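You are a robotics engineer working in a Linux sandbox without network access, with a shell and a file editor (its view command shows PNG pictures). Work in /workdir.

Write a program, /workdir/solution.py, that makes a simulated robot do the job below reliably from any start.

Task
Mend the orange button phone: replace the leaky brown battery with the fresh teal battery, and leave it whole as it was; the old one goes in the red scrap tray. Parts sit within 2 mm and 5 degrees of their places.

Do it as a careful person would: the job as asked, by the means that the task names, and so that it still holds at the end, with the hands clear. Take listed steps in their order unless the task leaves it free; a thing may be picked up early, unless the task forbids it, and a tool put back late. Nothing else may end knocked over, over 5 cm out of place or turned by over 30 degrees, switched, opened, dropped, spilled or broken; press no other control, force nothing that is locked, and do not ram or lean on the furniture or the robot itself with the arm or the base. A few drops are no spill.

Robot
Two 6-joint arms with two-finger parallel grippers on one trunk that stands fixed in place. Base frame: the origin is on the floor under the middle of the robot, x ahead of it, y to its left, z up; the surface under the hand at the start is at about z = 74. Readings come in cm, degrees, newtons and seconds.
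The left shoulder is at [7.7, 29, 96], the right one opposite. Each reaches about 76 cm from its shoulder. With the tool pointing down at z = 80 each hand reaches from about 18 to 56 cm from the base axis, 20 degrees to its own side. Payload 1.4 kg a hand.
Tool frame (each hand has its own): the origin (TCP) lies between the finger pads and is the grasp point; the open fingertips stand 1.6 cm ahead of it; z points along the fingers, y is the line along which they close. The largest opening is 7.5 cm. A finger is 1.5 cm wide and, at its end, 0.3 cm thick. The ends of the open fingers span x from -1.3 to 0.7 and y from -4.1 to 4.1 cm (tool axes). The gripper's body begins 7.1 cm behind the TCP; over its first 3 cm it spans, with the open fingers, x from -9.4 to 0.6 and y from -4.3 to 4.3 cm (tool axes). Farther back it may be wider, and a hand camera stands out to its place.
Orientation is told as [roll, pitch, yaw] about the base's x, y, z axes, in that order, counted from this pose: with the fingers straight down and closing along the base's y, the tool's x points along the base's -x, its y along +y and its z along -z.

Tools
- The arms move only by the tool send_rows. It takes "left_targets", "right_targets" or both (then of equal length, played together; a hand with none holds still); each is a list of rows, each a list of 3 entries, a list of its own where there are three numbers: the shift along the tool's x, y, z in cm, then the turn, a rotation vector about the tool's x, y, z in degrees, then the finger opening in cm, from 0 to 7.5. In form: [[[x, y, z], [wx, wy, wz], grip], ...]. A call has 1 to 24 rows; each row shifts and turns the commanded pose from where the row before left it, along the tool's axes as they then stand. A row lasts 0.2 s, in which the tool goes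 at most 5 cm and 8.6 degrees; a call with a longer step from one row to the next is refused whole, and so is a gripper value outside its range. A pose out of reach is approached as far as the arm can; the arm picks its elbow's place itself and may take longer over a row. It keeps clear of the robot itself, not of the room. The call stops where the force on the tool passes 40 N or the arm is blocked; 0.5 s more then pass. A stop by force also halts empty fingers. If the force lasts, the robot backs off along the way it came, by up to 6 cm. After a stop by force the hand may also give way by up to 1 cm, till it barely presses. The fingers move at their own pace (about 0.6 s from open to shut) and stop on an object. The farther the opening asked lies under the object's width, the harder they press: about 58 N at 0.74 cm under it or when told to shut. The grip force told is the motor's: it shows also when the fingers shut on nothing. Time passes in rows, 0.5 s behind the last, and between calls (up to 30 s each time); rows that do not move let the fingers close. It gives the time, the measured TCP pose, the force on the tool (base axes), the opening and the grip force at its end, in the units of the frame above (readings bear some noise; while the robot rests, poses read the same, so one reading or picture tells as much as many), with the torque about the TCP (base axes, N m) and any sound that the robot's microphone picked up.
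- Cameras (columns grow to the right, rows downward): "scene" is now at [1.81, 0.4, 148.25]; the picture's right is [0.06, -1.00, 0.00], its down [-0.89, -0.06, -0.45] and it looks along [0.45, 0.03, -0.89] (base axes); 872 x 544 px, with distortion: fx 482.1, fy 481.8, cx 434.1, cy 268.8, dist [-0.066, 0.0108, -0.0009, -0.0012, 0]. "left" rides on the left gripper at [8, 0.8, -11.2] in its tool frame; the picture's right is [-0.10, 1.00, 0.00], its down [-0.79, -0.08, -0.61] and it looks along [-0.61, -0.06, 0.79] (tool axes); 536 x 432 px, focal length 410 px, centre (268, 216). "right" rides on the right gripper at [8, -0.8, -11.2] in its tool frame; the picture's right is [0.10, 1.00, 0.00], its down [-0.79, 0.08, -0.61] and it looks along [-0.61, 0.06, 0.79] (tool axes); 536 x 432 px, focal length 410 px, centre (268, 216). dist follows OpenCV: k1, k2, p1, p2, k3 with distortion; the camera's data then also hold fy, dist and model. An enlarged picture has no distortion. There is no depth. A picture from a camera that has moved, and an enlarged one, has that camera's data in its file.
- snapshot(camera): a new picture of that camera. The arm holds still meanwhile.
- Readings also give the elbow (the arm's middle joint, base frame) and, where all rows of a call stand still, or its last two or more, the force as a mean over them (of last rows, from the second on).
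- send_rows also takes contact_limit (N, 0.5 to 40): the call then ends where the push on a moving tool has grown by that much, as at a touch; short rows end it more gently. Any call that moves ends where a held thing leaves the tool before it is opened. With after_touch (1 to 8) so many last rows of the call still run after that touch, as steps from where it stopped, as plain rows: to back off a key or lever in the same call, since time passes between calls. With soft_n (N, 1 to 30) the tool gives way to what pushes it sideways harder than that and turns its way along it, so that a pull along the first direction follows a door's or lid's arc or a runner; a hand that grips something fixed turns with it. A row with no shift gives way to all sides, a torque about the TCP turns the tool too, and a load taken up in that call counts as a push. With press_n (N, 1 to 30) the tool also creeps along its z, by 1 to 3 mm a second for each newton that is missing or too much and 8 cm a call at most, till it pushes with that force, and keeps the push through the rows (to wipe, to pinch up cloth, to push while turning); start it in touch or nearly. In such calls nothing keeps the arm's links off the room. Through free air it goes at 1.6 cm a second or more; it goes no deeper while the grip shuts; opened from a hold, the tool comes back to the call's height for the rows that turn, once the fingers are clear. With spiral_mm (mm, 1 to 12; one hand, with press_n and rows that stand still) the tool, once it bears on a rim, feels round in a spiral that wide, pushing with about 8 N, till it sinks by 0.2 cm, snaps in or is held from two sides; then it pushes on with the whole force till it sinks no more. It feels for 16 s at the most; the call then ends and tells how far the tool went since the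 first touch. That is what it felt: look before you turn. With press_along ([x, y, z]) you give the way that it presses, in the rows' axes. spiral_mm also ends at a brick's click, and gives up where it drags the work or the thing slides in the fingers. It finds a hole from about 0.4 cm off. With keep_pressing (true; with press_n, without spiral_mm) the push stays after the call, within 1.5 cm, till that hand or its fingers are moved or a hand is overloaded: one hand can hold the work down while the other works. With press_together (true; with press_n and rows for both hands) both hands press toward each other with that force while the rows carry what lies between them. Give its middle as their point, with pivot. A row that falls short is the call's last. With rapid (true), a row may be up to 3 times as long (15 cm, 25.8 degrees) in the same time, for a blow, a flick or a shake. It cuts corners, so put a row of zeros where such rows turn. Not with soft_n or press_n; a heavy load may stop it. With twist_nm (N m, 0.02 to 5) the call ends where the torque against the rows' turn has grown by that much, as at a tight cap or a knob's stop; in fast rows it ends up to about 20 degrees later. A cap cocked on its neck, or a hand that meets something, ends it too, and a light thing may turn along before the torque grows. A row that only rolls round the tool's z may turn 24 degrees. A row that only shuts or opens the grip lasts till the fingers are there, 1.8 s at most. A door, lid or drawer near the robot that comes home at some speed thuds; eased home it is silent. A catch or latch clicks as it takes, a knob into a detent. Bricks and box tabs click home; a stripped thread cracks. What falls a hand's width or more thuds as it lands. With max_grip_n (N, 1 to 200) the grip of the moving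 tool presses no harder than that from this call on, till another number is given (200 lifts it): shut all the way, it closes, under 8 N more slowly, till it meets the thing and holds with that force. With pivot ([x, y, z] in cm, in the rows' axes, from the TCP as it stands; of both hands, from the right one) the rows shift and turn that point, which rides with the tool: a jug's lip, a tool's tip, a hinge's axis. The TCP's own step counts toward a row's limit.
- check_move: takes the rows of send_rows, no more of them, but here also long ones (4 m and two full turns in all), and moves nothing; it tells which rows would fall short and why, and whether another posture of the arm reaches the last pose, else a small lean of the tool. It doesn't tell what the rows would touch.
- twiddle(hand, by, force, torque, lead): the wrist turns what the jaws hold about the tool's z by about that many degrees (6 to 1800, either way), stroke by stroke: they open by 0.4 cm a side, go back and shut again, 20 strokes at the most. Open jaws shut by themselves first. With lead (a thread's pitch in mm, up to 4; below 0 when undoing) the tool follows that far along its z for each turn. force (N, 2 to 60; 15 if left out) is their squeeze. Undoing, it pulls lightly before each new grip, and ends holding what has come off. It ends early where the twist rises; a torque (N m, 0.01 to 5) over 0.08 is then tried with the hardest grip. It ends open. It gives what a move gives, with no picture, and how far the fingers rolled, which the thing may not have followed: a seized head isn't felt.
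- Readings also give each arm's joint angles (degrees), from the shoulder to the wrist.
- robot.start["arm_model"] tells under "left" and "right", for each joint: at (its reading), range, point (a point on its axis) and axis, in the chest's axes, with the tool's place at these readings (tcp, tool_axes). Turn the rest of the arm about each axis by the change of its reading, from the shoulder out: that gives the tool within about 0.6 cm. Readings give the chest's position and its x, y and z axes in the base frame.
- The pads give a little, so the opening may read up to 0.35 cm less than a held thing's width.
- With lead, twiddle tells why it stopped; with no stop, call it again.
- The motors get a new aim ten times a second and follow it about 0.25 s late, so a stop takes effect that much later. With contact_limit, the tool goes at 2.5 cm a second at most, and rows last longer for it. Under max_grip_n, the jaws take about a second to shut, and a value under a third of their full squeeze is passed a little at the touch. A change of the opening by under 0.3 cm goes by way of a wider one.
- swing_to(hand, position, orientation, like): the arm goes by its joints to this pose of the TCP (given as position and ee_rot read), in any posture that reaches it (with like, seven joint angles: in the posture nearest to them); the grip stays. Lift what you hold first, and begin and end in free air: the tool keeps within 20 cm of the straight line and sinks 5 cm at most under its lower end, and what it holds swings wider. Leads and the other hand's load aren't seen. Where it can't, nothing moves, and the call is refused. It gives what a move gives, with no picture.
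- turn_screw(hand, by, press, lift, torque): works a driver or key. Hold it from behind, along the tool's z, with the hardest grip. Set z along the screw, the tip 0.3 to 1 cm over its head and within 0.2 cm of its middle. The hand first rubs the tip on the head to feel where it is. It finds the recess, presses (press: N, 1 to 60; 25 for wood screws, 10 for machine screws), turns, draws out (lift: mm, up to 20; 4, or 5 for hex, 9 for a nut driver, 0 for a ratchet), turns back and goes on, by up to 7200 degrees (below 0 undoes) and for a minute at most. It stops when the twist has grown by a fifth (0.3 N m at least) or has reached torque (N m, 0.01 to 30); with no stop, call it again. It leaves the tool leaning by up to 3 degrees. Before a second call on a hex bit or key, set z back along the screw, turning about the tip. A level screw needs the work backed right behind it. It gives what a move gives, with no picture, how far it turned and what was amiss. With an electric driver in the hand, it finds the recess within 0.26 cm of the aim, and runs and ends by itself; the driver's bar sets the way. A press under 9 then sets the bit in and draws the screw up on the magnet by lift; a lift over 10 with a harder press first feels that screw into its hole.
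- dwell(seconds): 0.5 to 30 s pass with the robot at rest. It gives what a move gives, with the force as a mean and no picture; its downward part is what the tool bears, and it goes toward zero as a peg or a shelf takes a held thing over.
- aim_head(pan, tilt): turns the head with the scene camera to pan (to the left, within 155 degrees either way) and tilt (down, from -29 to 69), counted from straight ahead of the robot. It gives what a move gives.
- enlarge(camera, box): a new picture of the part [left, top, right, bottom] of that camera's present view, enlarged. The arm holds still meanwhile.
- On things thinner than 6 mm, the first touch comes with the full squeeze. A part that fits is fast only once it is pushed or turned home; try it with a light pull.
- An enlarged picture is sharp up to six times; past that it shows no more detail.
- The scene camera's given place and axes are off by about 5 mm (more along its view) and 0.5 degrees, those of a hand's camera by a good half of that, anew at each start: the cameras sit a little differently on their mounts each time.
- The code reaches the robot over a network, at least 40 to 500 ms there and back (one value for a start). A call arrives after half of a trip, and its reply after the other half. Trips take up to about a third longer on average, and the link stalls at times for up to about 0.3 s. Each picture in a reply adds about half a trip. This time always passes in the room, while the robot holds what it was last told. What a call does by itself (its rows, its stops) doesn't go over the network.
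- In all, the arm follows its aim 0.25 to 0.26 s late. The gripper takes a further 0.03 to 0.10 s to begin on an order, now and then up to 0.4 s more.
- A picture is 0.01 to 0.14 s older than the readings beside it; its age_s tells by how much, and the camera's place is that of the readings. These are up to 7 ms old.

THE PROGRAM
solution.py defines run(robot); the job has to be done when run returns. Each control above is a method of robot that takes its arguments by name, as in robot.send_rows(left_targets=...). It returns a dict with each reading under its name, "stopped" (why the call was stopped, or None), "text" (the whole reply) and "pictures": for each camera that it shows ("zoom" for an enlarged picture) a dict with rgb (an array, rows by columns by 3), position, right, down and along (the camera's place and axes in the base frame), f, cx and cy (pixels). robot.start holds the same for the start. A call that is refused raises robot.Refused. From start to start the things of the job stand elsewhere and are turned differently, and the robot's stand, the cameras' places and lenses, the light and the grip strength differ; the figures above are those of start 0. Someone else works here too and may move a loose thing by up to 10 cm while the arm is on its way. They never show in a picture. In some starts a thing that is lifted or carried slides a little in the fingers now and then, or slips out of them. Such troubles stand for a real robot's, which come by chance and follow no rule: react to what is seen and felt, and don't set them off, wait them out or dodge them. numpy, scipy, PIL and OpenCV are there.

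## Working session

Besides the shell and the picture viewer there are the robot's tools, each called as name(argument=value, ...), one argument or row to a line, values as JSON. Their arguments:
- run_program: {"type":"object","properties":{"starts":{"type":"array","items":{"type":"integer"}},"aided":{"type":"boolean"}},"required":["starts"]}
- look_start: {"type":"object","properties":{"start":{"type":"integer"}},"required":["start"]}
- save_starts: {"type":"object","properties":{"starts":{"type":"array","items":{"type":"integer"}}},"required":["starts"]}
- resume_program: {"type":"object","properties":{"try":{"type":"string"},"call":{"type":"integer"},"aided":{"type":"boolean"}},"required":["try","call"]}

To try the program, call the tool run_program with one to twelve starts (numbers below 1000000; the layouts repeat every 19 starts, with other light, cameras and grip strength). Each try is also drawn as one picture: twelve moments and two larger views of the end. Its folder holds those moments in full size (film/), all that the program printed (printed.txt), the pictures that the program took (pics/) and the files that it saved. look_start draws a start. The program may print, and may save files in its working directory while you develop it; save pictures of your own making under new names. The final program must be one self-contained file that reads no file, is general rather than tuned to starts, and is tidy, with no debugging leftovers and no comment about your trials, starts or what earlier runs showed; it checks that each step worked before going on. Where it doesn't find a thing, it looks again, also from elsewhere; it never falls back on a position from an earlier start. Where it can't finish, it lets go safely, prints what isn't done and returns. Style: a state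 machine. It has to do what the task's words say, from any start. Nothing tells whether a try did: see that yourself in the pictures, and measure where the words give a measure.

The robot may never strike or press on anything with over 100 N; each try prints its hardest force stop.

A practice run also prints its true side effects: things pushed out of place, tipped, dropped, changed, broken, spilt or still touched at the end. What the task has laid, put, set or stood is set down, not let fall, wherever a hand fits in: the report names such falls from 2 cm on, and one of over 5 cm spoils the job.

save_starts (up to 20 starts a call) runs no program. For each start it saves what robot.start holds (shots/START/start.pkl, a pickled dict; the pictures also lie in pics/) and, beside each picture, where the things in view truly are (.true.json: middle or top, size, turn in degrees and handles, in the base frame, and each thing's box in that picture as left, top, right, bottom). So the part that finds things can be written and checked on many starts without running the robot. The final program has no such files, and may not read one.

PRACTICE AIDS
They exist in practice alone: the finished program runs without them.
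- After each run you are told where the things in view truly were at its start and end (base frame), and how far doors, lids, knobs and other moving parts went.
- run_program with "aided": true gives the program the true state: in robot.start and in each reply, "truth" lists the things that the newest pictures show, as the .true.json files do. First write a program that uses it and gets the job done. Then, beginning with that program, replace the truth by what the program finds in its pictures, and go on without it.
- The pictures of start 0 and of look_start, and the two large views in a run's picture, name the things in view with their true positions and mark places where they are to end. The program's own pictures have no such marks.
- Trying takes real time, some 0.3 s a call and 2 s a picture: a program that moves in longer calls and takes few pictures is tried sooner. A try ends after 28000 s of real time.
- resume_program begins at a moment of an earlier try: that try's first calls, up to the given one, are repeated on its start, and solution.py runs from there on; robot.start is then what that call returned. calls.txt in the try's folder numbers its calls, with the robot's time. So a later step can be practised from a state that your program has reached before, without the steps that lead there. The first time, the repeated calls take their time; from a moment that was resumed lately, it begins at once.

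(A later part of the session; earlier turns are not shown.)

```bash
cd /workdir; cat src/c_task.py
```

```text
# ---------------------------------------------------------------- planning

# How deep the fingertips go beside each part, and how hard they squeeze it.
GRIP_DEPTH = {COVER: 0.45, OLD: 0.3, FRESH: 0.3}
SQUEEZE = {COVER: 25, OLD: 20, FRESH: 20}
# How high a carried part's underside passes above the phone's top, without and with the tray on its way.
OVER_PHONE, OVER_TRAY = 1.2, 2.0


def within(pose, thing, thing_pose, margin):
    """Whether the pose lies over the thing's footprint, grown by this margin."""
    return np.all(abs((inv(thing_pose) @ pose)[:2, 3]) < np.array(thing.size[:2]) / 2 + margin)


def fingertip_on_head(side, yaw, lean, azimuth):
    """The pose, in the phone's frame, of shut fingers that lean in from one side to hold the head down."""
    leaning = turn(z=azimuth * side) @ turn(y=lean) @ turn(z=(yaw - azimuth) * side)
    return shift(3.0, 0.6 * side) @ leaning @ DOWN @ shift(z=-1.6)


def plan_opening(hands, phone, tray):
    """The hand that lifts the cover, its grip, and the other hand's pose on the head, with most room around them."""
    plans = []
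    for lifter in hands:
        holder = lifter.other
        grips = [(pitch, shift(0.7) @ astride(0.65, pitch)) for pitch in (16, 22, 28, 35)]
        grips = [(pitch, grip, lifter.arm.posture(phone @ BACK @ grip, 6)) for pitch, grip in grips
                 if lifter.arm.ease(phone @ BACK @ grip)]
        for yaw, lean, azimuth in product((-60, -45, -30, -15, 0), (42, 48, 55), (30, 45, 65, 85)):
            touch = fingertip_on_head(holder.side, yaw, lean, azimuth)
            if not (grips and 55 < azimuth - yaw < 125 and holder.arm.ease(phone @ touch)):
                continue
            holding, holder_ease = holder.arm.posture(phone @ touch, 0) or (None, 0)
            body = holding[holding[:, 3] > 1.2]
            floor = [TABLE + (4 if within(shift(*ball[:3]), TRAY, tray, ball[3] + 1) else 2) for ball in body]
            headroom = (body[:, 2] - body[:, 3] - floor).min()
            room = 2 * min(headroom, 1) + 0.6 * min(holder.arm.before_leaflet(holding), 5)
            for pitch, grip, (lifting, lifter_ease) in grips:
                between = min(gap(lifting[lifting[:, 3] > 0.95], holding), 3)
                merit = room + between + 1.5 * (holder_ease + lifter_ease) - 0.03 * (lean + abs(pitch - 28))
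                plans.append((merit, lifter, grip, touch))
    if not plans:
        raise Trouble("the two hands cannot both reach the phone")
    return max(plans, key=lambda plan: plan[0])[1:]


Grasp = namedtuple("Grasp", "ease hand grip")


def grasps_of(hands, part, pose):
    """The grasps that reach a part, the easiest and most upright first."""
    grasps = []
    for way, pitch, hand in product((0, 180), (0, 12, 25), hands):
        grip = turn(z=way) @ astride(GRIP_DEPTH[part], pitch)
        grasps.append(Grasp(hand.arm.ease(pose @ grip) * (1 - pitch / 250), hand, grip))
    return sorted((grasp for grasp in grasps if grasp.ease), key=lambda grasp: -grasp.ease)


def easiest_goal(hand, grip, goals):
    """The ease and the goal that suits this grip best; earlier goals are preferred."""
    return max(((hand.arm.ease(goal @ grip) * 0.97 ** i, goal) for i, goal in enumerate(goals)), key=lambda pair: pair[0])


# ---------------------------------------------------------------- the job

State = Enum("State", "PREPARE SURVEY LIFT_COVER TAKE_PART PUT_ASIDE SCRAP_OLD SEAT_FRESH SEAT_COVER FASTEN_COVER "
                      "INSPECT RECOVER GIVE_UP DONE")
DELIVERY = {OLD: State.SCRAP_OLD, FRESH: State.SEAT_FRESH, COVER: State.SEAT_COVER}
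HOME = {FRESH: BAY, COVER: BACK}
MOST_TROUBLES, MOST_IN_ONE_STATE = 20, 7


class Repair:
    """The job as a state machine. Each state has a method of its name, which gives the next state."""

    def __init__(self, robot):
        self.link = Link(robot)
        self.hands = right, left = Hand(self.link, "right"), Hand(self.link, "left")
        right.pair_with(left)
        left.pair_with(right)
        self.head = Head(self.link, self.hands)
        self.hand = right  # the one at work
        self.overview = self.phone = self.tray = None
        self.to_do = [OLD, FRESH, COVER]  # the parts that have yet to get to their places
        self.closed, self.cover_aside = True, False
        self.troubles, self.failed = Counter(), None

    def step(self, state):
        try:
            return getattr(self, state.name.lower())()
        except Trouble as trouble:
            print(f"  trouble: {trouble}")
            self.troubles[state] += 1
            self.failed = state
            hopeless = sum(self.troubles.values()) >= MOST_TROUBLES or self.troubles[state] >= MOST_IN_ONE_STATE
            return State.GIVE_UP if hopeless else State.RECOVER

    # Helpers

    def locate(self, *things, hints=()):
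        """The first of these things that is found, and its pose. The head looks round, then the hands do."""
        for hand in self.hands:
            hand.park()
        for pan, tilt in ((0, 62), (25, 58), (-25, 58)):
            self.head.aim(pan, tilt)
            view = self.head.look()
            self.overview = self.overview if pan else view
            for thing in things:
                pose = self.head.find(thing, view, hints)
                if pose is not None:
                    return thing, pose
        for hand, y in product(self.hands, (28, 8)):
            hand.other.park()
            hand.go(shift(38, y * hand.side, TABLE + 14) @ DOWN, within=2)
            view = hand.look()
            for thing in things:
                seen = search(view, thing, (36, y * hand.side, TABLE + thing.top), 20)
                if seen.quality > GOOD:
                    hand.park()
                    return thing, seen.pose
        raise Trouble(f"the {things[0].name} is nowhere to be seen")

    def goals_for(self, part):
        if part is OLD:
            return [shift(*self.tray[:2, 3], TABLE + 1) @ turn(z=way + yaw) for yaw in (0, -25, 25, -50, 50) for way in (0, 180)]
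        return [self.phone @ HOME[part]]

    def resting_place(self, hand, part, grip, shunned=()):
        """A free place that this grip reaches, and from which some hand can take the part on to its goal."""
        points = [point for point in free_places(self.overview, self.phone)
                  if all(apart(shift(*point), other) > 7 for other in shunned)]
        for least, count, yaws in ((0.7, 100, (0, 30, -30)), (0.3, None, (0, 30, -30)), (0, None, (0, 35, -35, 70, -70))):
            for point, yaw in product(points[:count], yaws):
                pose = shift(*point) @ shift(z=part.size[2]) @ turn(z=heading(self.phone) + yaw)
                if hand.arm.ease(pose @ grip) > least and self.direct_grasp(part, pose).ease > least:
                    return pose
        return None

    def direct_grasp(self, part, pose):
        """The easiest grasp that takes the part from here to its goal. The tray calls for less precision."""
        best = Grasp(0, None, None)
        for ease, hand, grip in grasps_of(self.hands, part, pose):
            if ease > best.ease:
                at_goal = easiest_goal(hand, grip, self.goals_for(part))[0] ** (0.2 if part is OLD else 1)
                best = max(best, Grasp(min(ease, at_goal), hand, grip), key=lambda grasp: grasp.ease)
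        return best

    def choose_grip(self, part, pose, aside):
        """A hand, its grip and the state that follows: straight to the goal, or else by way of a free place."""
        ease, hand, grip = self.direct_grasp(part, pose)
        if ease and not aside:
            return hand, grip, DELIVERY[part]
        for _, hand, grip in grasps_of(self.hands, part, pose):
            if self.resting_place(hand, part, grip) is not None:
                return hand, grip, State.PUT_ASIDE
        raise Trouble(f"no hand can take the {part.name} to its place")

    def carry(self, goal):
        start = self.hand.pose @ self.hand.hold
        way = [shift(*point) for point in np.linspace(start[:3, 3], goal[:3, 3], 20)]
        room = OVER_TRAY if any(within(point, TRAY, self.tray, 6) for point in way) else OVER_PHONE
        self.hand.carry(goal, self.phone[2, 3] + room)

    def carry_to_phone(self, spot_on_it):
        """Bring the held part over the phone, also where that has been moved meanwhile."""
        for _ in range(3):
            self.carry(self.phone @ spot_on_it)
            before, self.phone = self.phone, self.hand.track(OPEN, self.phone)
            if apart(before, self.phone) < 1.5:
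                return
            if not self.hand.arm.ease(self.phone @ spot_on_it @ inv(self.hand.hold)):
                break
        raise Trouble("the phone has moved out of the hand's reach")

    def cover_error(self):
        """How far the held cover is from its place."""
        self.phone = self.hand.track(OPEN, self.phone)
        return offset(inv(self.phone) @ self.hand.pose @ self.hand.hold, BACK)

    def pull_cover(self):
        """Pull in small steps, each of which undoes the soft arm's drift, and stop before the phone comes along."""
        hand, start, risen = self.hand, self.hand.pose, 0
        for _ in range(6):
            if self.link.catch == "pop" or risen > 1:
                break
            hand.move(shift(z=risen + 0.9) @ start, 0.3)
            risen = hand.pose[2, 3] - start[2, 3]
        if self.link.catch != "pop" and self.cover_error()[2] < 0.6:
            raise Trouble("the cover does not come off")

    def check_battery(self):
        """Make sure, from close above, that the fresh battery lies flat in its bay."""
        view = self.hand.look()
        self.phone = self.hand.track(OPEN, self.phone, view)
        fresh = follow(view, FRESH, self.phone @ BAY, TRACKED)
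        error = offset(inv(self.phone) @ fresh.pose, BAY) if fresh.quality > FAIR else np.full(6, np.inf)
        if np.any(abs(error - (0, 0, -0.06, 0, 0, 0)) > (0.2, 0.2, 0.17, 1.8, 1.8, 4)):
            self.to_do = [FRESH, COVER]
            raise Trouble("the fresh battery does not lie in its bay")

    # States

    def prepare(self):
        for hand in self.hands:
            hand.calibrate()
            hand.park()
        return State.SURVEY

    def survey(self):
        """With both hands out of the way, see how things stand and choose the next step."""
        _, self.tray = self.locate(TRAY)
        for hand in self.hands:
            hand.arm.leaflet = find_leaflet(self.overview)
        if OLD in self.to_do and self.cover_aside and holds_old_battery(self.overview, self.tray):
            self.to_do.remove(OLD)
        may_be_hidden = self.phone is not None and not self.cover_aside
        look, pose = self.locate(CLOSED, OPEN, COVER) if may_be_hidden else self.locate(CLOSED, OPEN)
        self.closed = look is CLOSED
        self.phone = self.phone if look is COVER else pose
        if not self.to_do:
            return State.INSPECT
        return State.LIFT_COVER if self.closed and FRESH in self.to_do else State.TAKE_PART

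    def lift_cover(self):
        """One fingertip holds the phone's head down while the other hand pulls the cover off its catch."""
        lifter, grip, touch = plan_opening(self.hands, self.phone, self.tray)
        self.hand, holder, self.cover_aside = lifter, lifter.other, False
        holder.asked_opening, lifter.asked_opening = 5.0, 7.3
        standby = shift(2, 4 * holder.side) @ touch
        held = still(CLOSED, self.phone, holder.hover(CLOSED, self.phone, standby))
        holder.jaws(0, 3, max_grip_n=20)
        self.phone = still(CLOSED, self.phone, lifter.hover(CLOSED, self.phone, BACK @ grip))
        self.phone = lifter.straddle(COVER, CLOSED, self.phone, BACK @ grip)
        lifter.clasp(COVER, self.phone @ BACK, 45)
        held = holder.track(CLOSED, held)
        holder.way_out = shift(z=HOVER) @ held @ standby
        holder.go(held @ shift(0.5, 0, 1.5) @ touch, 1.0)
        held = holder.align(CLOSED, held, shift(z=0.5) @ touch, (0.3, 0.4, 0.4))
        force = min(14 + 3 * self.troubles[State.LIFT_COVER], 23)
        holder.press(force, held[:3, :3] @ (-0.05, 0.2 * holder.side, -1), 20, keep_pressing=True)
        self.pull_cover()
        for x, y in ((-0.2, 0), (-0.5, 3.5)):
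            lifter.go(self.phone @ shift(x, y * lifter.side, 2.3) @ BACK @ inv(lifter.hold), 0.7)
        holder.park()
        self.link.catch = "pop"
        return State.PUT_ASIDE

    def take_part(self):
        """Pick up the next part; first, though, a cover that lies astray."""
        aside = not self.closed and not self.cover_aside
        part = COVER if aside else self.to_do[0]
        _, pose = self.locate(part, hints=[self.phone @ BAY] if part is OLD and not self.closed else [])
        for _ in range(3):
            self.hand, grip, following = self.choose_grip(part, pose, aside)
            hand = self.hand
            hand.other.park()
            hand.asked_opening = part.size[1] + 2.5
            if following in (State.SEAT_FRESH, State.SEAT_COVER) and not self.closed:
                self.phone = still(OPEN, self.phone, hand.hover(OPEN, self.phone, HOME[part] @ grip))
                if part is COVER:
                    self.check_battery()
            guess, pose = pose, hand.hover(part, pose, grip)
            if not has_moved(guess, pose):
                self.cover_aside = self.cover_aside and part is not COVER
                hand.clasp(part, hand.straddle(part, part, pose, grip), SQUEEZE[part])
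                return State.FASTEN_COVER if part is COVER and self.closed else following
        raise Trouble(f"the {part.name} does not stay in one place")

    def put_aside(self):
        hand, part, shunned = self.hand, self.hand.part, []
        while len(shunned) < 4 and (goal := self.resting_place(hand, part, inv(hand.hold), shunned)) is not None:
            self.carry(goal)
            if hand.look().share("table", goal @ shift(z=-part.size[2]), 4.2, 3.2) > 0.85:
                hand.set_down()
                self.cover_aside = self.cover_aside or part is COVER
                return State.SURVEY
            shunned.append(goal)
        raise Trouble(f"there is no free place for the {part.name}")

    def scrap_old(self):
        hand = self.hand
        for _ in range(4):
            ease, goal = easiest_goal(hand, inv(hand.hold), self.goals_for(OLD))
            if not ease:
                break
            self.carry(goal)
            view, rim = hand.look(), shift(z=TRAY.size[2] - 1) @ goal
            if view.share("red", rim, 4.2, 3.7) > 0.95:
                laid = hand.set_down()
                if not within(hand.track(OLD, laid), OLD, laid, 0):
                    raise Trouble("the old battery has not stayed in the tray")
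                self.to_do.remove(OLD)
                return State.SURVEY
            seen = next(spot(view, TRAY, rim[:3, 3], 16, 16, least=0.1), None)
            if seen is None:
                break
            self.tray = seen.pose
        raise Trouble("the tray is no longer where the hand can get at it")

    def seat_fresh(self):
        """The battery goes down till it lies in the bay or the fingertips stand on the bay's walls."""
        self.carry_to_phone(BAY)
        self.phone = self.hand.seat(self.phone, BAY, 0.6, (0.14, 0.12), np.clip(self.hand.grip_depth - 0.17, 0.15, 0.33))
        self.hand.release()
        self.hand.rise(3)
        self.check_battery()
        self.to_do.remove(FRESH)
        return State.SURVEY

    def seat_cover(self):
        """The cover comes down a little short of the phone's head, so that it cannot catch on it."""
        self.carry_to_phone(shift(-1) @ BACK)
        self.phone = self.hand.seat(self.phone, shift(-0.25) @ BACK, 0.8, (0.22, 0.16), 0.3)
        return State.FASTEN_COVER

    def fasten_cover(self):
        """Slide the cover home. Unless its catch is heard, press it and try it with a light pull."""
        hand = self.hand
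        for force in (0, 0, 0, 8, 0, 0, 16):
            if self.link.catch == "snap":
                break
            self.cover_error()
            hand.nudge(self.phone @ shift(z=-0.1) @ BACK @ inv(hand.hold))
            if force:
                hand.press(force, -self.phone[:3, 2])
                hand.lift_off()
                if abs(self.cover_error()[2]) < 0.2:
                    self.link.catch = "snap"
                    hand.lower()
        if self.link.catch != "snap":
            raise Trouble("the cover's catch does not take")
        hand.release()
        hand.rise(3)
        self.to_do.remove(COVER)
        return State.SURVEY

    def inspect(self):
        if not self.closed:
            self.to_do.append(COVER)
            raise Trouble("the phone is not closed")
        if not holds_old_battery(self.overview, self.tray) and not within(self.locate(OLD)[1], TRAY, self.tray, -1):
            self.to_do.append(OLD)
            raise Trouble("the old battery is not in the tray")
        print("The phone has its fresh battery and is closed; the old battery is in the scrap tray.")
        return State.DONE

    def recover(self):
        """Free the hands. A part that is surely loose goes to a free place; any other is set down where it is."""
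        hand = self.hand
        if hand.part and self.failed is State.LIFT_COVER and self.link.catch != "pop":
            hand.lower()
        hand.other.park()
        if hand.part and self.failed in (State.SCRAP_OLD, State.SEAT_FRESH, State.SEAT_COVER) and self.link.catch != "snap":
            return State.PUT_ASIDE
        if hand.part:
            hand.set_down()
        elif hand.pose[2, 3] < TABLE + 7:
            hand.jaws(min(max(hand.opening, hand.asked_opening) + 0.5, 7.5), 3)
        return State.SURVEY if all(each.mount is not None for each in self.hands) else State.PREPARE

    def give_up(self):
        for hand in (self.hand.other, self.hand):
            with suppress(Trouble):
                if hand.part:
                    hand.set_down()
                hand.park()
        print("Not done:", ", ".join(f"the {part.name} is not in its place" for part in self.to_do) or "the last check")
        return State.DONE


def run(robot):
    repair, state = Repair(robot), State.PREPARE
    while state is not State.DONE:
        print(state.name)
        state = repair.step(state)
```

```bash
cd /workdir; cat src/b_robot.py
```

```text
# ---------------------------------------------------------------- the robot

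DOWN = frame(np.diag([-1.0, 1.0, -1.0]))
HOVER = 5.0
# An upward force beyond the joints' friction.
TOUCH = 6.0

# Tool axes. Balls are x, y, z, radius; a finger's y counts outward from its pad.
FINGER_BALLS = np.array([[0, 0.2, 1.1, 0.55], [-0.4, 0.3, 0, 0.9], [-0.5, 0.7, -1.8, 1.1], [-2.2, 0.5, -1.6, 0.9],
                         [-0.7, 1.1, -3.8, 1.3], [-3.8, 0.9, -3.4, 1.1], [-0.8, 1.2, -6, 1.5], [-3.4, 1.2, -6, 1.5],
                         [-5.8, 1.2, -5.6, 1.5], [-7.6, 1.2, -6.8, 1.5]])
BODY_BALLS = np.array([[x, y, -8.6, 2.0] for x in (-1, -4.4, -7.8) for y in (-2.9, 0, 2.9)]
                      + [[-4.4, 0, z, 3.5] for z in (-11, -14, -17)]
                      + [[2, 0, -11, 1.3], [5, 0, -12.5, 1.5], [8.7, 0, -12, 2.2]])
FINGER_HULLS = np.array([[[0.55, 0, 1.7], [0.55, 0.35, 1.7], [-0.6, -0.05, 1.7], [0.55, 0.85, -1.1], [0.55, 0, -1.1], [-3.1, 0, -1.1]],
                         [[0.55, 0.85, -1.1], [0.55, 0, -1.1], [-3.1, 0, -1.1], [0.6, 2.5, -5.2], [0.6, 2.5, -7], [-8, 0, -6.5]]])
BODY_HULL = np.array(list(product((-9.4, 0.5), (-6, 6), (-6.15, -8))))
# The plate that the arms stand on: its front edge, and its lower and upper face.
STAND_FRONT, STAND_LOW, STAND_HIGH = 15.2, 79.0, 85.3
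# How far each joint's command must lead before the joint overcomes its friction, in degrees.
SLACK = np.array([0.11, 0.29, 0.12, 0.1, 0.14, 0.13])


def astride(depth, pitch=0.0):
    """The tool's pose in a part's frame, with the fingertips this deep beside it and the wrist pitched back."""
    return shift(z=-depth) @ turn(y=-pitch) @ DOWN @ shift(-0.1 - min(pitch / 30, 0.45), 0, -1.6)


def has_moved(before, after):
    error = offset(after, before)
    return norm(error[:2]) > 3 or abs(error[5]) > 20


def still(thing, before, after):
    """The newer pose, provided that the thing lies about where it did."""
    if has_moved(before, after):
        raise Trouble(f"the {thing.name} has moved")
    return after


def gap(balls, others):
    return (norm(balls[:, None, :3] - others[None, :, :3], axis=2) - balls[:, None, 3] - others[None, :, 3]).min()


# ease is 1 for a well bent elbow. A nearly straight one is unsteady, and a folded one stiff.
Posture = namedtuple("Posture", "balls ease")


class Arm:
    """The arm's kinematics and bulk."""

    def __init__(self, model, chest):
        self.moving = [i for i, axis in enumerate(model["axis"]) if np.any(axis)]
        self.start, self.limits, axes, points = (np.array(model[key])[self.moving] for key in ("at", "range", "axis", "point"))
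        self.axes = axes @ chest[:3, :3].T / norm(axes, axis=1, keepdims=True)
        self.points = place(chest, points)
        self.tool = chest @ frame(Rotation.from_matrix(np.transpose(model["tool_axes"])).as_matrix(), model["tcp"])
        self.neighbour = None  # the other arm's balls when it is parked
        self.leaflet = FAR_AWAY

    def forward(self, joints):
        """The tool's pose, the joints' places, and the tool's shift and turn for a degree of each joint."""
        link, points, axes = np.eye(4), [], []
        turns = Rotation.from_rotvec(self.axes * (joints - self.start)[:, None], degrees=True).as_matrix()
        for rotation, point, axis in zip(turns, self.points, self.axes):
            link = link @ frame(rotation, point - rotation @ point)
            points.append(place(link, point))
            axes.append(link[:3, :3] @ axis)
        pose = link @ self.tool
        return pose, np.array(points), np.c_[np.radians(np.cross(axes, pose[:3, 3] - points)), axes].T

    def solve(self, goal):
        """Joint angles for this pose, clear of their limits and of a stretched elbow, or None."""
        joints, (low, high) = self.start, self.limits.T
        for _ in range(25):
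            pose, _, slopes = self.forward(joints)
            error = offset(goal, pose)
            if abs(error).max() < 0.01:
                return joints if min(*(joints - low), *(high - joints)) > 6 and joints[2] > 32 else None
            step = np.linalg.solve(slopes.T @ slopes + 1e-4 * np.eye(6), slopes.T @ error)
            joints = np.clip(joints + step * min(1, 25 / abs(step).max()), low, high)
        return None

    def balls(self, joints, opening):
        """Balls that enclose the hand and the forearm."""
        pose, points, _ = self.forward(joints)
        finger = FINGER_BALLS + [0, opening / 2, 0, 0]
        hand = np.vstack([finger, finger * [1, -1, 1, 1], BODY_BALLS])
        hand[:, :3] = place(pose, hand[:, :3])
        elbow, wrist, base = points[2], points[3], place(pose, [-4.4, 0, -16.6])
        motor = base + 6 * (points[4] - base) / norm(points[4] - base)
        forearm = [[*(wrist + share * (elbow - wrist)), 4.2] for share in np.linspace(0.2, 1, 5)]
        return np.vstack([hand, [*motor, 3.9], [*(motor + wrist) / 2, 4], [*wrist, 4.8], forearm])

    def before_leaflet(self, balls):
        return -(place(inv(self.leaflet), balls[:, :3])[:, 0] + balls[:, 3]).max()

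    def posture(self, goal, opening):
        """The arm at this pose, or None where that is out of reach or too near the robot's stand or the leaflet."""
        joints = self.solve(goal)
        if joints is None:
            return None
        balls = self.balls(joints, opening)
        x, _, z, radius = balls.T
        to_stand = np.hypot(np.maximum(x - STAND_FRONT, 0), z - z.clip(STAND_LOW, STAND_HIGH)) - radius
        if to_stand.min() < 0.7 or self.before_leaflet(balls) < 2:
            return None
        return Posture(balls, np.interp(joints[2], (30, 65, 130, 170), (0, 1, 1, 0.3)))

    def ease(self, goal):
        """How well the arm works at this pose and above it, clear of the parked one: from 0 (not at all) to 1."""
        if abs(heading(goal @ DOWN)) > 100:
            return 0
        least = 1
        for height in (0, HOVER):
            posture = self.posture(shift(z=height) @ goal, 5)
            if posture is None or gap(posture.balls, self.neighbour) < 2:
                return 0
            least = min(least, posture.ease)
        return least


class Link:
    """Calls the robot. Keeps its newest readings and what was last heard of the cover's catch."""

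    def __init__(self, robot):
        self.robot, self.readings, self.catch = robot, robot.start, None

    def act(self, control, **arguments):
        try:
            self.readings = getattr(self.robot, control)(**arguments)
        except self.robot.Refused as refusal:
            raise Trouble(f"the robot refused a move: {refusal}") from refusal
        heard = " ".join(text for text in self.readings["text"].splitlines() if text.startswith("heard"))
        self.catch = [self.catch, *re.findall("snap|pop", heard)][-1]
        return self.readings

    def picture(self, camera, box=None):
        if box is None:
            return self.robot.snapshot(camera=camera)["pictures"][camera]
        return self.robot.enlarge(camera=camera, box=[float(edge) for edge in box])["pictures"]["zoom"]


class Hand:
    """One arm with its gripper and camera. part is what it holds, and hold that part's pose in the tool's frame."""

    def __init__(self, link, name):
        self.link, self.name, self.side = link, name, 1 if name == "left" else -1
        start = link.readings
        self.arm = Arm(start["arm_model"][name], frame(np.transpose(start["chest axes"]), start["chest position"]))
        self.rest = shift(24, 34 * self.side, TABLE + 23) @ turn(z=20 * self.side) @ DOWN
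        self.asked_opening, self.part, self.hold, self.mount, self.other = 7.5, None, np.eye(4), None, None
        self.slack, self.way_out = np.zeros(6), None

    def pair_with(self, other):
        self.other, self.arm.neighbour = other, other.arm.posture(other.rest, 7.5).balls

    @property
    def pose(self):
        readings = self.link.readings
        axes = Rotation.from_euler("xyz", readings[f"{self.name}_ee_rot"], degrees=True).as_matrix()
        return frame(axes, readings[f"{self.name}_position"]) @ DOWN

    @property
    def opening(self):
        return self.link.readings[f"{self.name}_width"]

    @property
    def upthrust(self):
        return self.link.readings[f"{self.name}_ft_force"][2]

    @property
    def grip_depth(self):
        """How far the fingertips reach below the top of the held part."""
        return -place(inv(self.hold), [[0.55, 0, 1.6], [-0.3, 0, 1.6]])[:, 2].min()

    @property
    def joints(self):
        return np.array(self.link.readings[f"{self.name}_joint angles"])[self.arm.moving]

    @property
    def balls(self):
        return self.arm.balls(self.joints, self.opening)

    # Moving

    def send(self, steps, **options):
        """Play steps of (shift, turn)."""
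        rows = [[list(map(float, step[:3])), list(map(float, step[3:])), self.asked_opening] for step in steps]
        reply = self.link.act("send_rows", **{f"{self.name}_targets": rows}, **options)
        if self.part and self.opening < self.part.size[1] - 0.8:
            lost, self.part = self.part, None
            raise Trouble(f"the {lost.name} left the fingers")
        if reply["stopped"]:
            raise Trouble(f"the {self.name} arm was stopped: {reply['stopped']}")

    def move(self, goal, pace=2.5, rests=0):
        """One straight move from the read pose to the goal, plus the slack of the joints that turn back."""
        slopes = self.arm.forward(self.joints)[2]
        turns = np.linalg.lstsq(slopes, offset(goal, self.pose), rcond=None)[0]
        before, self.slack = self.slack, np.where(abs(turns) > 0.03, np.sign(turns) * SLACK, self.slack)
        way = to_six(inv(self.pose) @ displaced(goal, slopes @ (self.slack - before)))
        count = int(max(norm(way[:3]) / pace, norm(way[3:]) / 7)) + 1
        steps = [np.r_[turn(*way[3:] * i / count)[:3, :3].T @ way[:3], way[3:]] / count for i in range(count)]
        steps += [np.zeros(6)] * rests
        for first in range(0, len(steps), 24):
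            self.send(steps[first:first + 24])

    def relax(self):
        """Take back the slack, which the joints would slowly creep through."""
        lead, self.slack = self.arm.forward(self.joints)[2] @ self.slack, np.zeros(6)
        self.send([to_six(inv(self.pose) @ displaced(self.pose, -lead))])

    def nudge(self, goal):
        """A slow, fine move. Small errors are corrected only in part, which keeps the arm from hunting."""
        error = offset(goal, self.pose)
        self.move(displaced(self.pose, error * np.where(abs(error) < 0.25, 0.7, 1)), 0.7, rests=2)

    def go(self, goal, pace=2.5, within=1.0):
        """Move till the soft arm has arrived."""
        for _ in range(4):
            self.move(goal, pace)
            error = to_six(inv(self.pose) @ goal)
            if norm(error[:3]) < within and norm(error[3:]) < 4:
                return
        raise Trouble(f"the {self.name} arm did not get to its goal")

    def rise(self, height, pace=1.0):
        self.go(shift(z=height) @ self.pose, pace, within=0.7)

    def jaws(self, opening, rows=2, **options):
        self.asked_opening = float(opening)
        self.send(np.zeros((rows, 6)), **options)

    def press(self, force, down, rows=12, **options):
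        """Push along this direction of the base frame."""
        self.send(np.zeros((rows, 6)), press_n=force, press_along=(self.pose[:3, :3].T @ down / norm(down)).tolist(), **options)

    def lift_off(self):
        """Take back any push, which the soft arm has stored in its command, and rise just clear."""
        start = self.pose[2, 3]
        for _ in range(10):
            self.move(shift(z=1) @ self.pose, 0.4)
            if self.pose[2, 3] > start + 0.8:
                return
        raise Trouble(f"the {self.name} hand does not come free")

    def park(self):
        if self.way_out is not None:
            way_out, self.way_out = self.way_out, None
            self.lift_off()
            self.go(way_out, 1.0)
        if norm(self.pose[:3, 3] - self.rest[:3, 3]) > 3:
            if self.pose[2, 3] < TABLE + 7:
                self.rise(TABLE + 8.5 - self.pose[2, 3])
            self.go(self.rest, 3.5, within=2)

    # Seeing

    def calibrate(self):
        """Find where the camera sits on the gripper from its own open fingers, which need a bright ground."""
        for (x, y), opening in product(((0, 0), (9, 5), (9, -12), (16, -4)), (7.5, 5.0)):
            self.asked_opening = opening
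            self.go(shift(x, y * self.side) @ self.rest, 3.5, within=2)
            self.jaws(opening)
            view = View(self.link.picture(self.name))
            view.pose = inv(self.pose) @ view.pose
            fingers = fit(view, lambda eye: finger_edges(self.opening), np.eye(4), WIDE, [0.3] * 6)
            if fingers.quality > GOOD:
                self.mount = inv(fingers.pose) @ view.pose
                return
        raise Trouble(f"the {self.name} camera does not show its fingers clearly")

    def look(self):
        """A view with the robot and the held part masked. It also notes how the part now sits in the fingers."""
        pose = self.pose
        view = View(self.link.picture(self.name), pose @ self.mount)
        view.hide(place(pose, BODY_HULL))
        for hull, side in product(FINGER_HULLS, (1, -1)):
            view.hide(place(pose, (hull + [0, self.opening / 2, 0]) * [1, side, 1]))
        view.hide_balls(self.other.balls)
        if self.part:
            held = follow(view, self.part, pose @ self.hold, HELD)
            if held.quality < FAIR:
                slips = (pose @ turn(y=angle) @ self.hold @ shift(x)
                         for angle, x in product((0, 12, -12, 25, -25, 45, -45), (0, 0.6, -0.6)))
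                slipped = best_of(fit(view, model, slip, WIDE, SLIPPED) for slip in slips for model in self.part.models)
                held = slipped if slipped.quality > held.quality + 0.08 else held
            if held.quality < POOR:
                raise Trouble(f"the {self.part.name} is not seen properly in the fingers")
            self.hold = inv(pose) @ held.pose
            view.hide(corners_of(self.part, pose @ self.hold))
        return view

    def seek(self, thing, guess, view=None):
        """Find a thing around where it was last seen."""
        view = view or self.look()
        near = improve(view, thing, follow(view, thing, guess, UNSURE))
        found = near if near.quality > SURE else best_of([near, search(view, thing, guess[:3, 3], 14)])
        if found.quality < GOOD:
            raise Trouble(f"the {self.name} hand does not see the {thing.name}")
        return found.pose

    def track(self, thing, last, view=None):
        view = view or self.look()
        found = follow(view, thing, last, TRACKED)
        return found.pose if found.quality > FAIR else self.seek(thing, last, view)

    # Moving by sight

    def hover(self, thing, guess, spot_on_it):
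        """Go over a thing and give its pose as this hand sees it."""
        self.go(shift(z=HOVER) @ guess @ spot_on_it, within=1.5)
        return self.seek(thing, guess)

    def align(self, thing, pose, spot_on_it, tolerance):
        """Bring the tool to a pose in the thing's frame, within a tolerance along each of that frame's axes."""
        for _ in range(10):
            self.nudge(pose @ spot_on_it)
            pose = still(thing, pose, self.track(thing, pose))
            error = offset(inv(pose) @ self.pose, spot_on_it)
            if np.all(abs(error[:3]) < tolerance) and norm(error[3:]) < 2:
                return pose
        if np.all(abs(error[:3]) < 2 * np.array(tolerance)):
            return pose
        raise Trouble(f"the {self.name} hand does not settle at the {thing.name}")

    def straddle(self, part, thing, pose, grip):
        """Bring the open fingers down on both sides of a part. The pose and the grip are those of the thing seen."""
        self.asked_opening = part.size[1] + (1.0 if part is COVER else 0.7)
        pose = self.align(thing, pose, shift(z=1.1) @ grip, (0.35, 0.17, 0.3))
        pose = self.align(thing, pose, grip, (0.3, 0.25, 0.1))
        self.relax()
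        return pose

    def clasp(self, part, pose, force):
        self.jaws(0, 6, max_grip_n=force)
        if abs(self.opening - part.size[1]) > 0.4:
            raise Trouble(f"the fingers closed to {self.opening:.1f} cm, not on the {part.name}")
        self.part, self.hold = part, inv(self.pose) @ pose
        self.look()

    def release(self):
        """Open wider than the phone, so that the fingers cannot take hold of it."""
        self.part = None
        self.jaws(OPEN.size[1] + 1, 4)

    def carry(self, goal, height):
        """Take the held part to above the goal, with its underside at this height."""
        for over, pace in ((self.pose @ self.hold, 0.6), (goal, 1.5)):
            lift = height - corners_of(self.part, over)[:, 2].min()
            self.go(shift(z=lift) @ over @ inv(self.hold), pace, within=0.5)
            self.look()

    def seat(self, phone, home, rim, play, landed):
        """Lower the held part by sight into the phone, from the height rim on within this play of its home.

        It is done at the height landed. Where the part comes down on an edge, it is lifted and lined up anew, once.
        """
        stalled, last_height, lifted = 0, np.inf, False
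        for _ in range(30):
            phone = still(OPEN, phone, self.track(OPEN, phone))
            error = offset(inv(phone) @ self.pose @ self.hold, home)
            height, tilt = error[2], abs(error[3:]).max()
            inside = np.all(abs(error[:2]) < 2 * np.array(play)) and tilt < 4
            on_line = np.all(abs(error[:2]) < np.add(play, 0.3 * max(height - rim - 0.2, 0))) and tilt < 1.5
            sinking = on_line or inside and height < rim - 0.2
            stalled = stalled + 1 if sinking and last_height - 0.05 < height < rim + 0.2 else 0
            stuck, last_height = stalled > 2 or self.upthrust > TOUCH, height
            if inside and height < (landed + 0.15 if stalled > 1 or stuck else landed) or self.link.catch == "snap":
                return phone
            if stuck and lifted:
                break
            if stuck:
                self.lift_off()
                lifted = True
            else:
                target = min(height - 0.35, rim + 0.3) if sinking else rim + 0.3
                self.nudge(phone @ shift(z=target) @ home @ inv(self.hold))
        self.lift_off()
        raise Trouble(f"the {self.part.name} does not go into its place")

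    def lower(self):
        """Lower the held part till it rests: it then pushes back, or the soft arm no longer follows its command."""
        stalled = 0
        with suppress(Trouble):
            for _ in range(20):
                before = self.pose[2, 3]
                self.move(shift(z=-0.5) @ self.pose, 0.4)
                stalled = stalled + 1 if before - self.pose[2, 3] < 0.17 else 0
                if stalled == 3 or self.upthrust > TOUCH:
                    break
            self.move(shift(z=0.3 * max(stalled, 0.6)) @ self.pose, 0.4)

    def set_down(self):
        self.lower()
        pose = self.pose @ self.hold
        self.release()
        self.rise(HOVER)
        return pose


class Head:
    """The scene camera."""

    def __init__(self, link, hands):
        self.link, self.hands = link, hands

    def aim(self, pan, tilt):
        self.link.act("aim_head", pan=pan, tilt=tilt)

    def look(self, box=None):
        view = View(self.link.picture("scene", box))
        for hand in self.hands:
            view.hide_balls(hand.balls)
        return view

    def find(self, thing, view, hints=()):
        """The thing's level pose or None. Hints and colour suggest places; the edges in a close view must agree."""
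        suggested = spot(view, thing, (BENCH_MIDDLE, 0, TABLE + thing.top), *BENCH_HALF)
        if not thing.models:
            return next((each.pose for each in suggested if each.quality > 0.55), None)
        size = np.array(view.hidden.shape[::-1])
        for rough in [*hints, *islice((each.pose for each in suggested if each.pose[0, 3] > NEAREST), 8)]:
            corner = np.clip(view.project(rough[:3, 3]) - size / 12, 0, size * 5 / 6)
            close = self.look([*corner, *(corner + size / 6)])
            pose, quality = recognise(close, thing, rough)
            if quality > FAIR and pose[2, 2] > 0.9 and abs(pose[2, 3] - rough[2, 3]) < 3.5 and has_colour(close, thing, pose):
                eye, sight = close.pose[:3, 3], pose[:3, 3] - close.pose[:3, 3]
                return shift(*(eye + sight * (rough[2, 3] - eye[2]) / sight[2])) @ turn(z=heading(pose))
        return None
```

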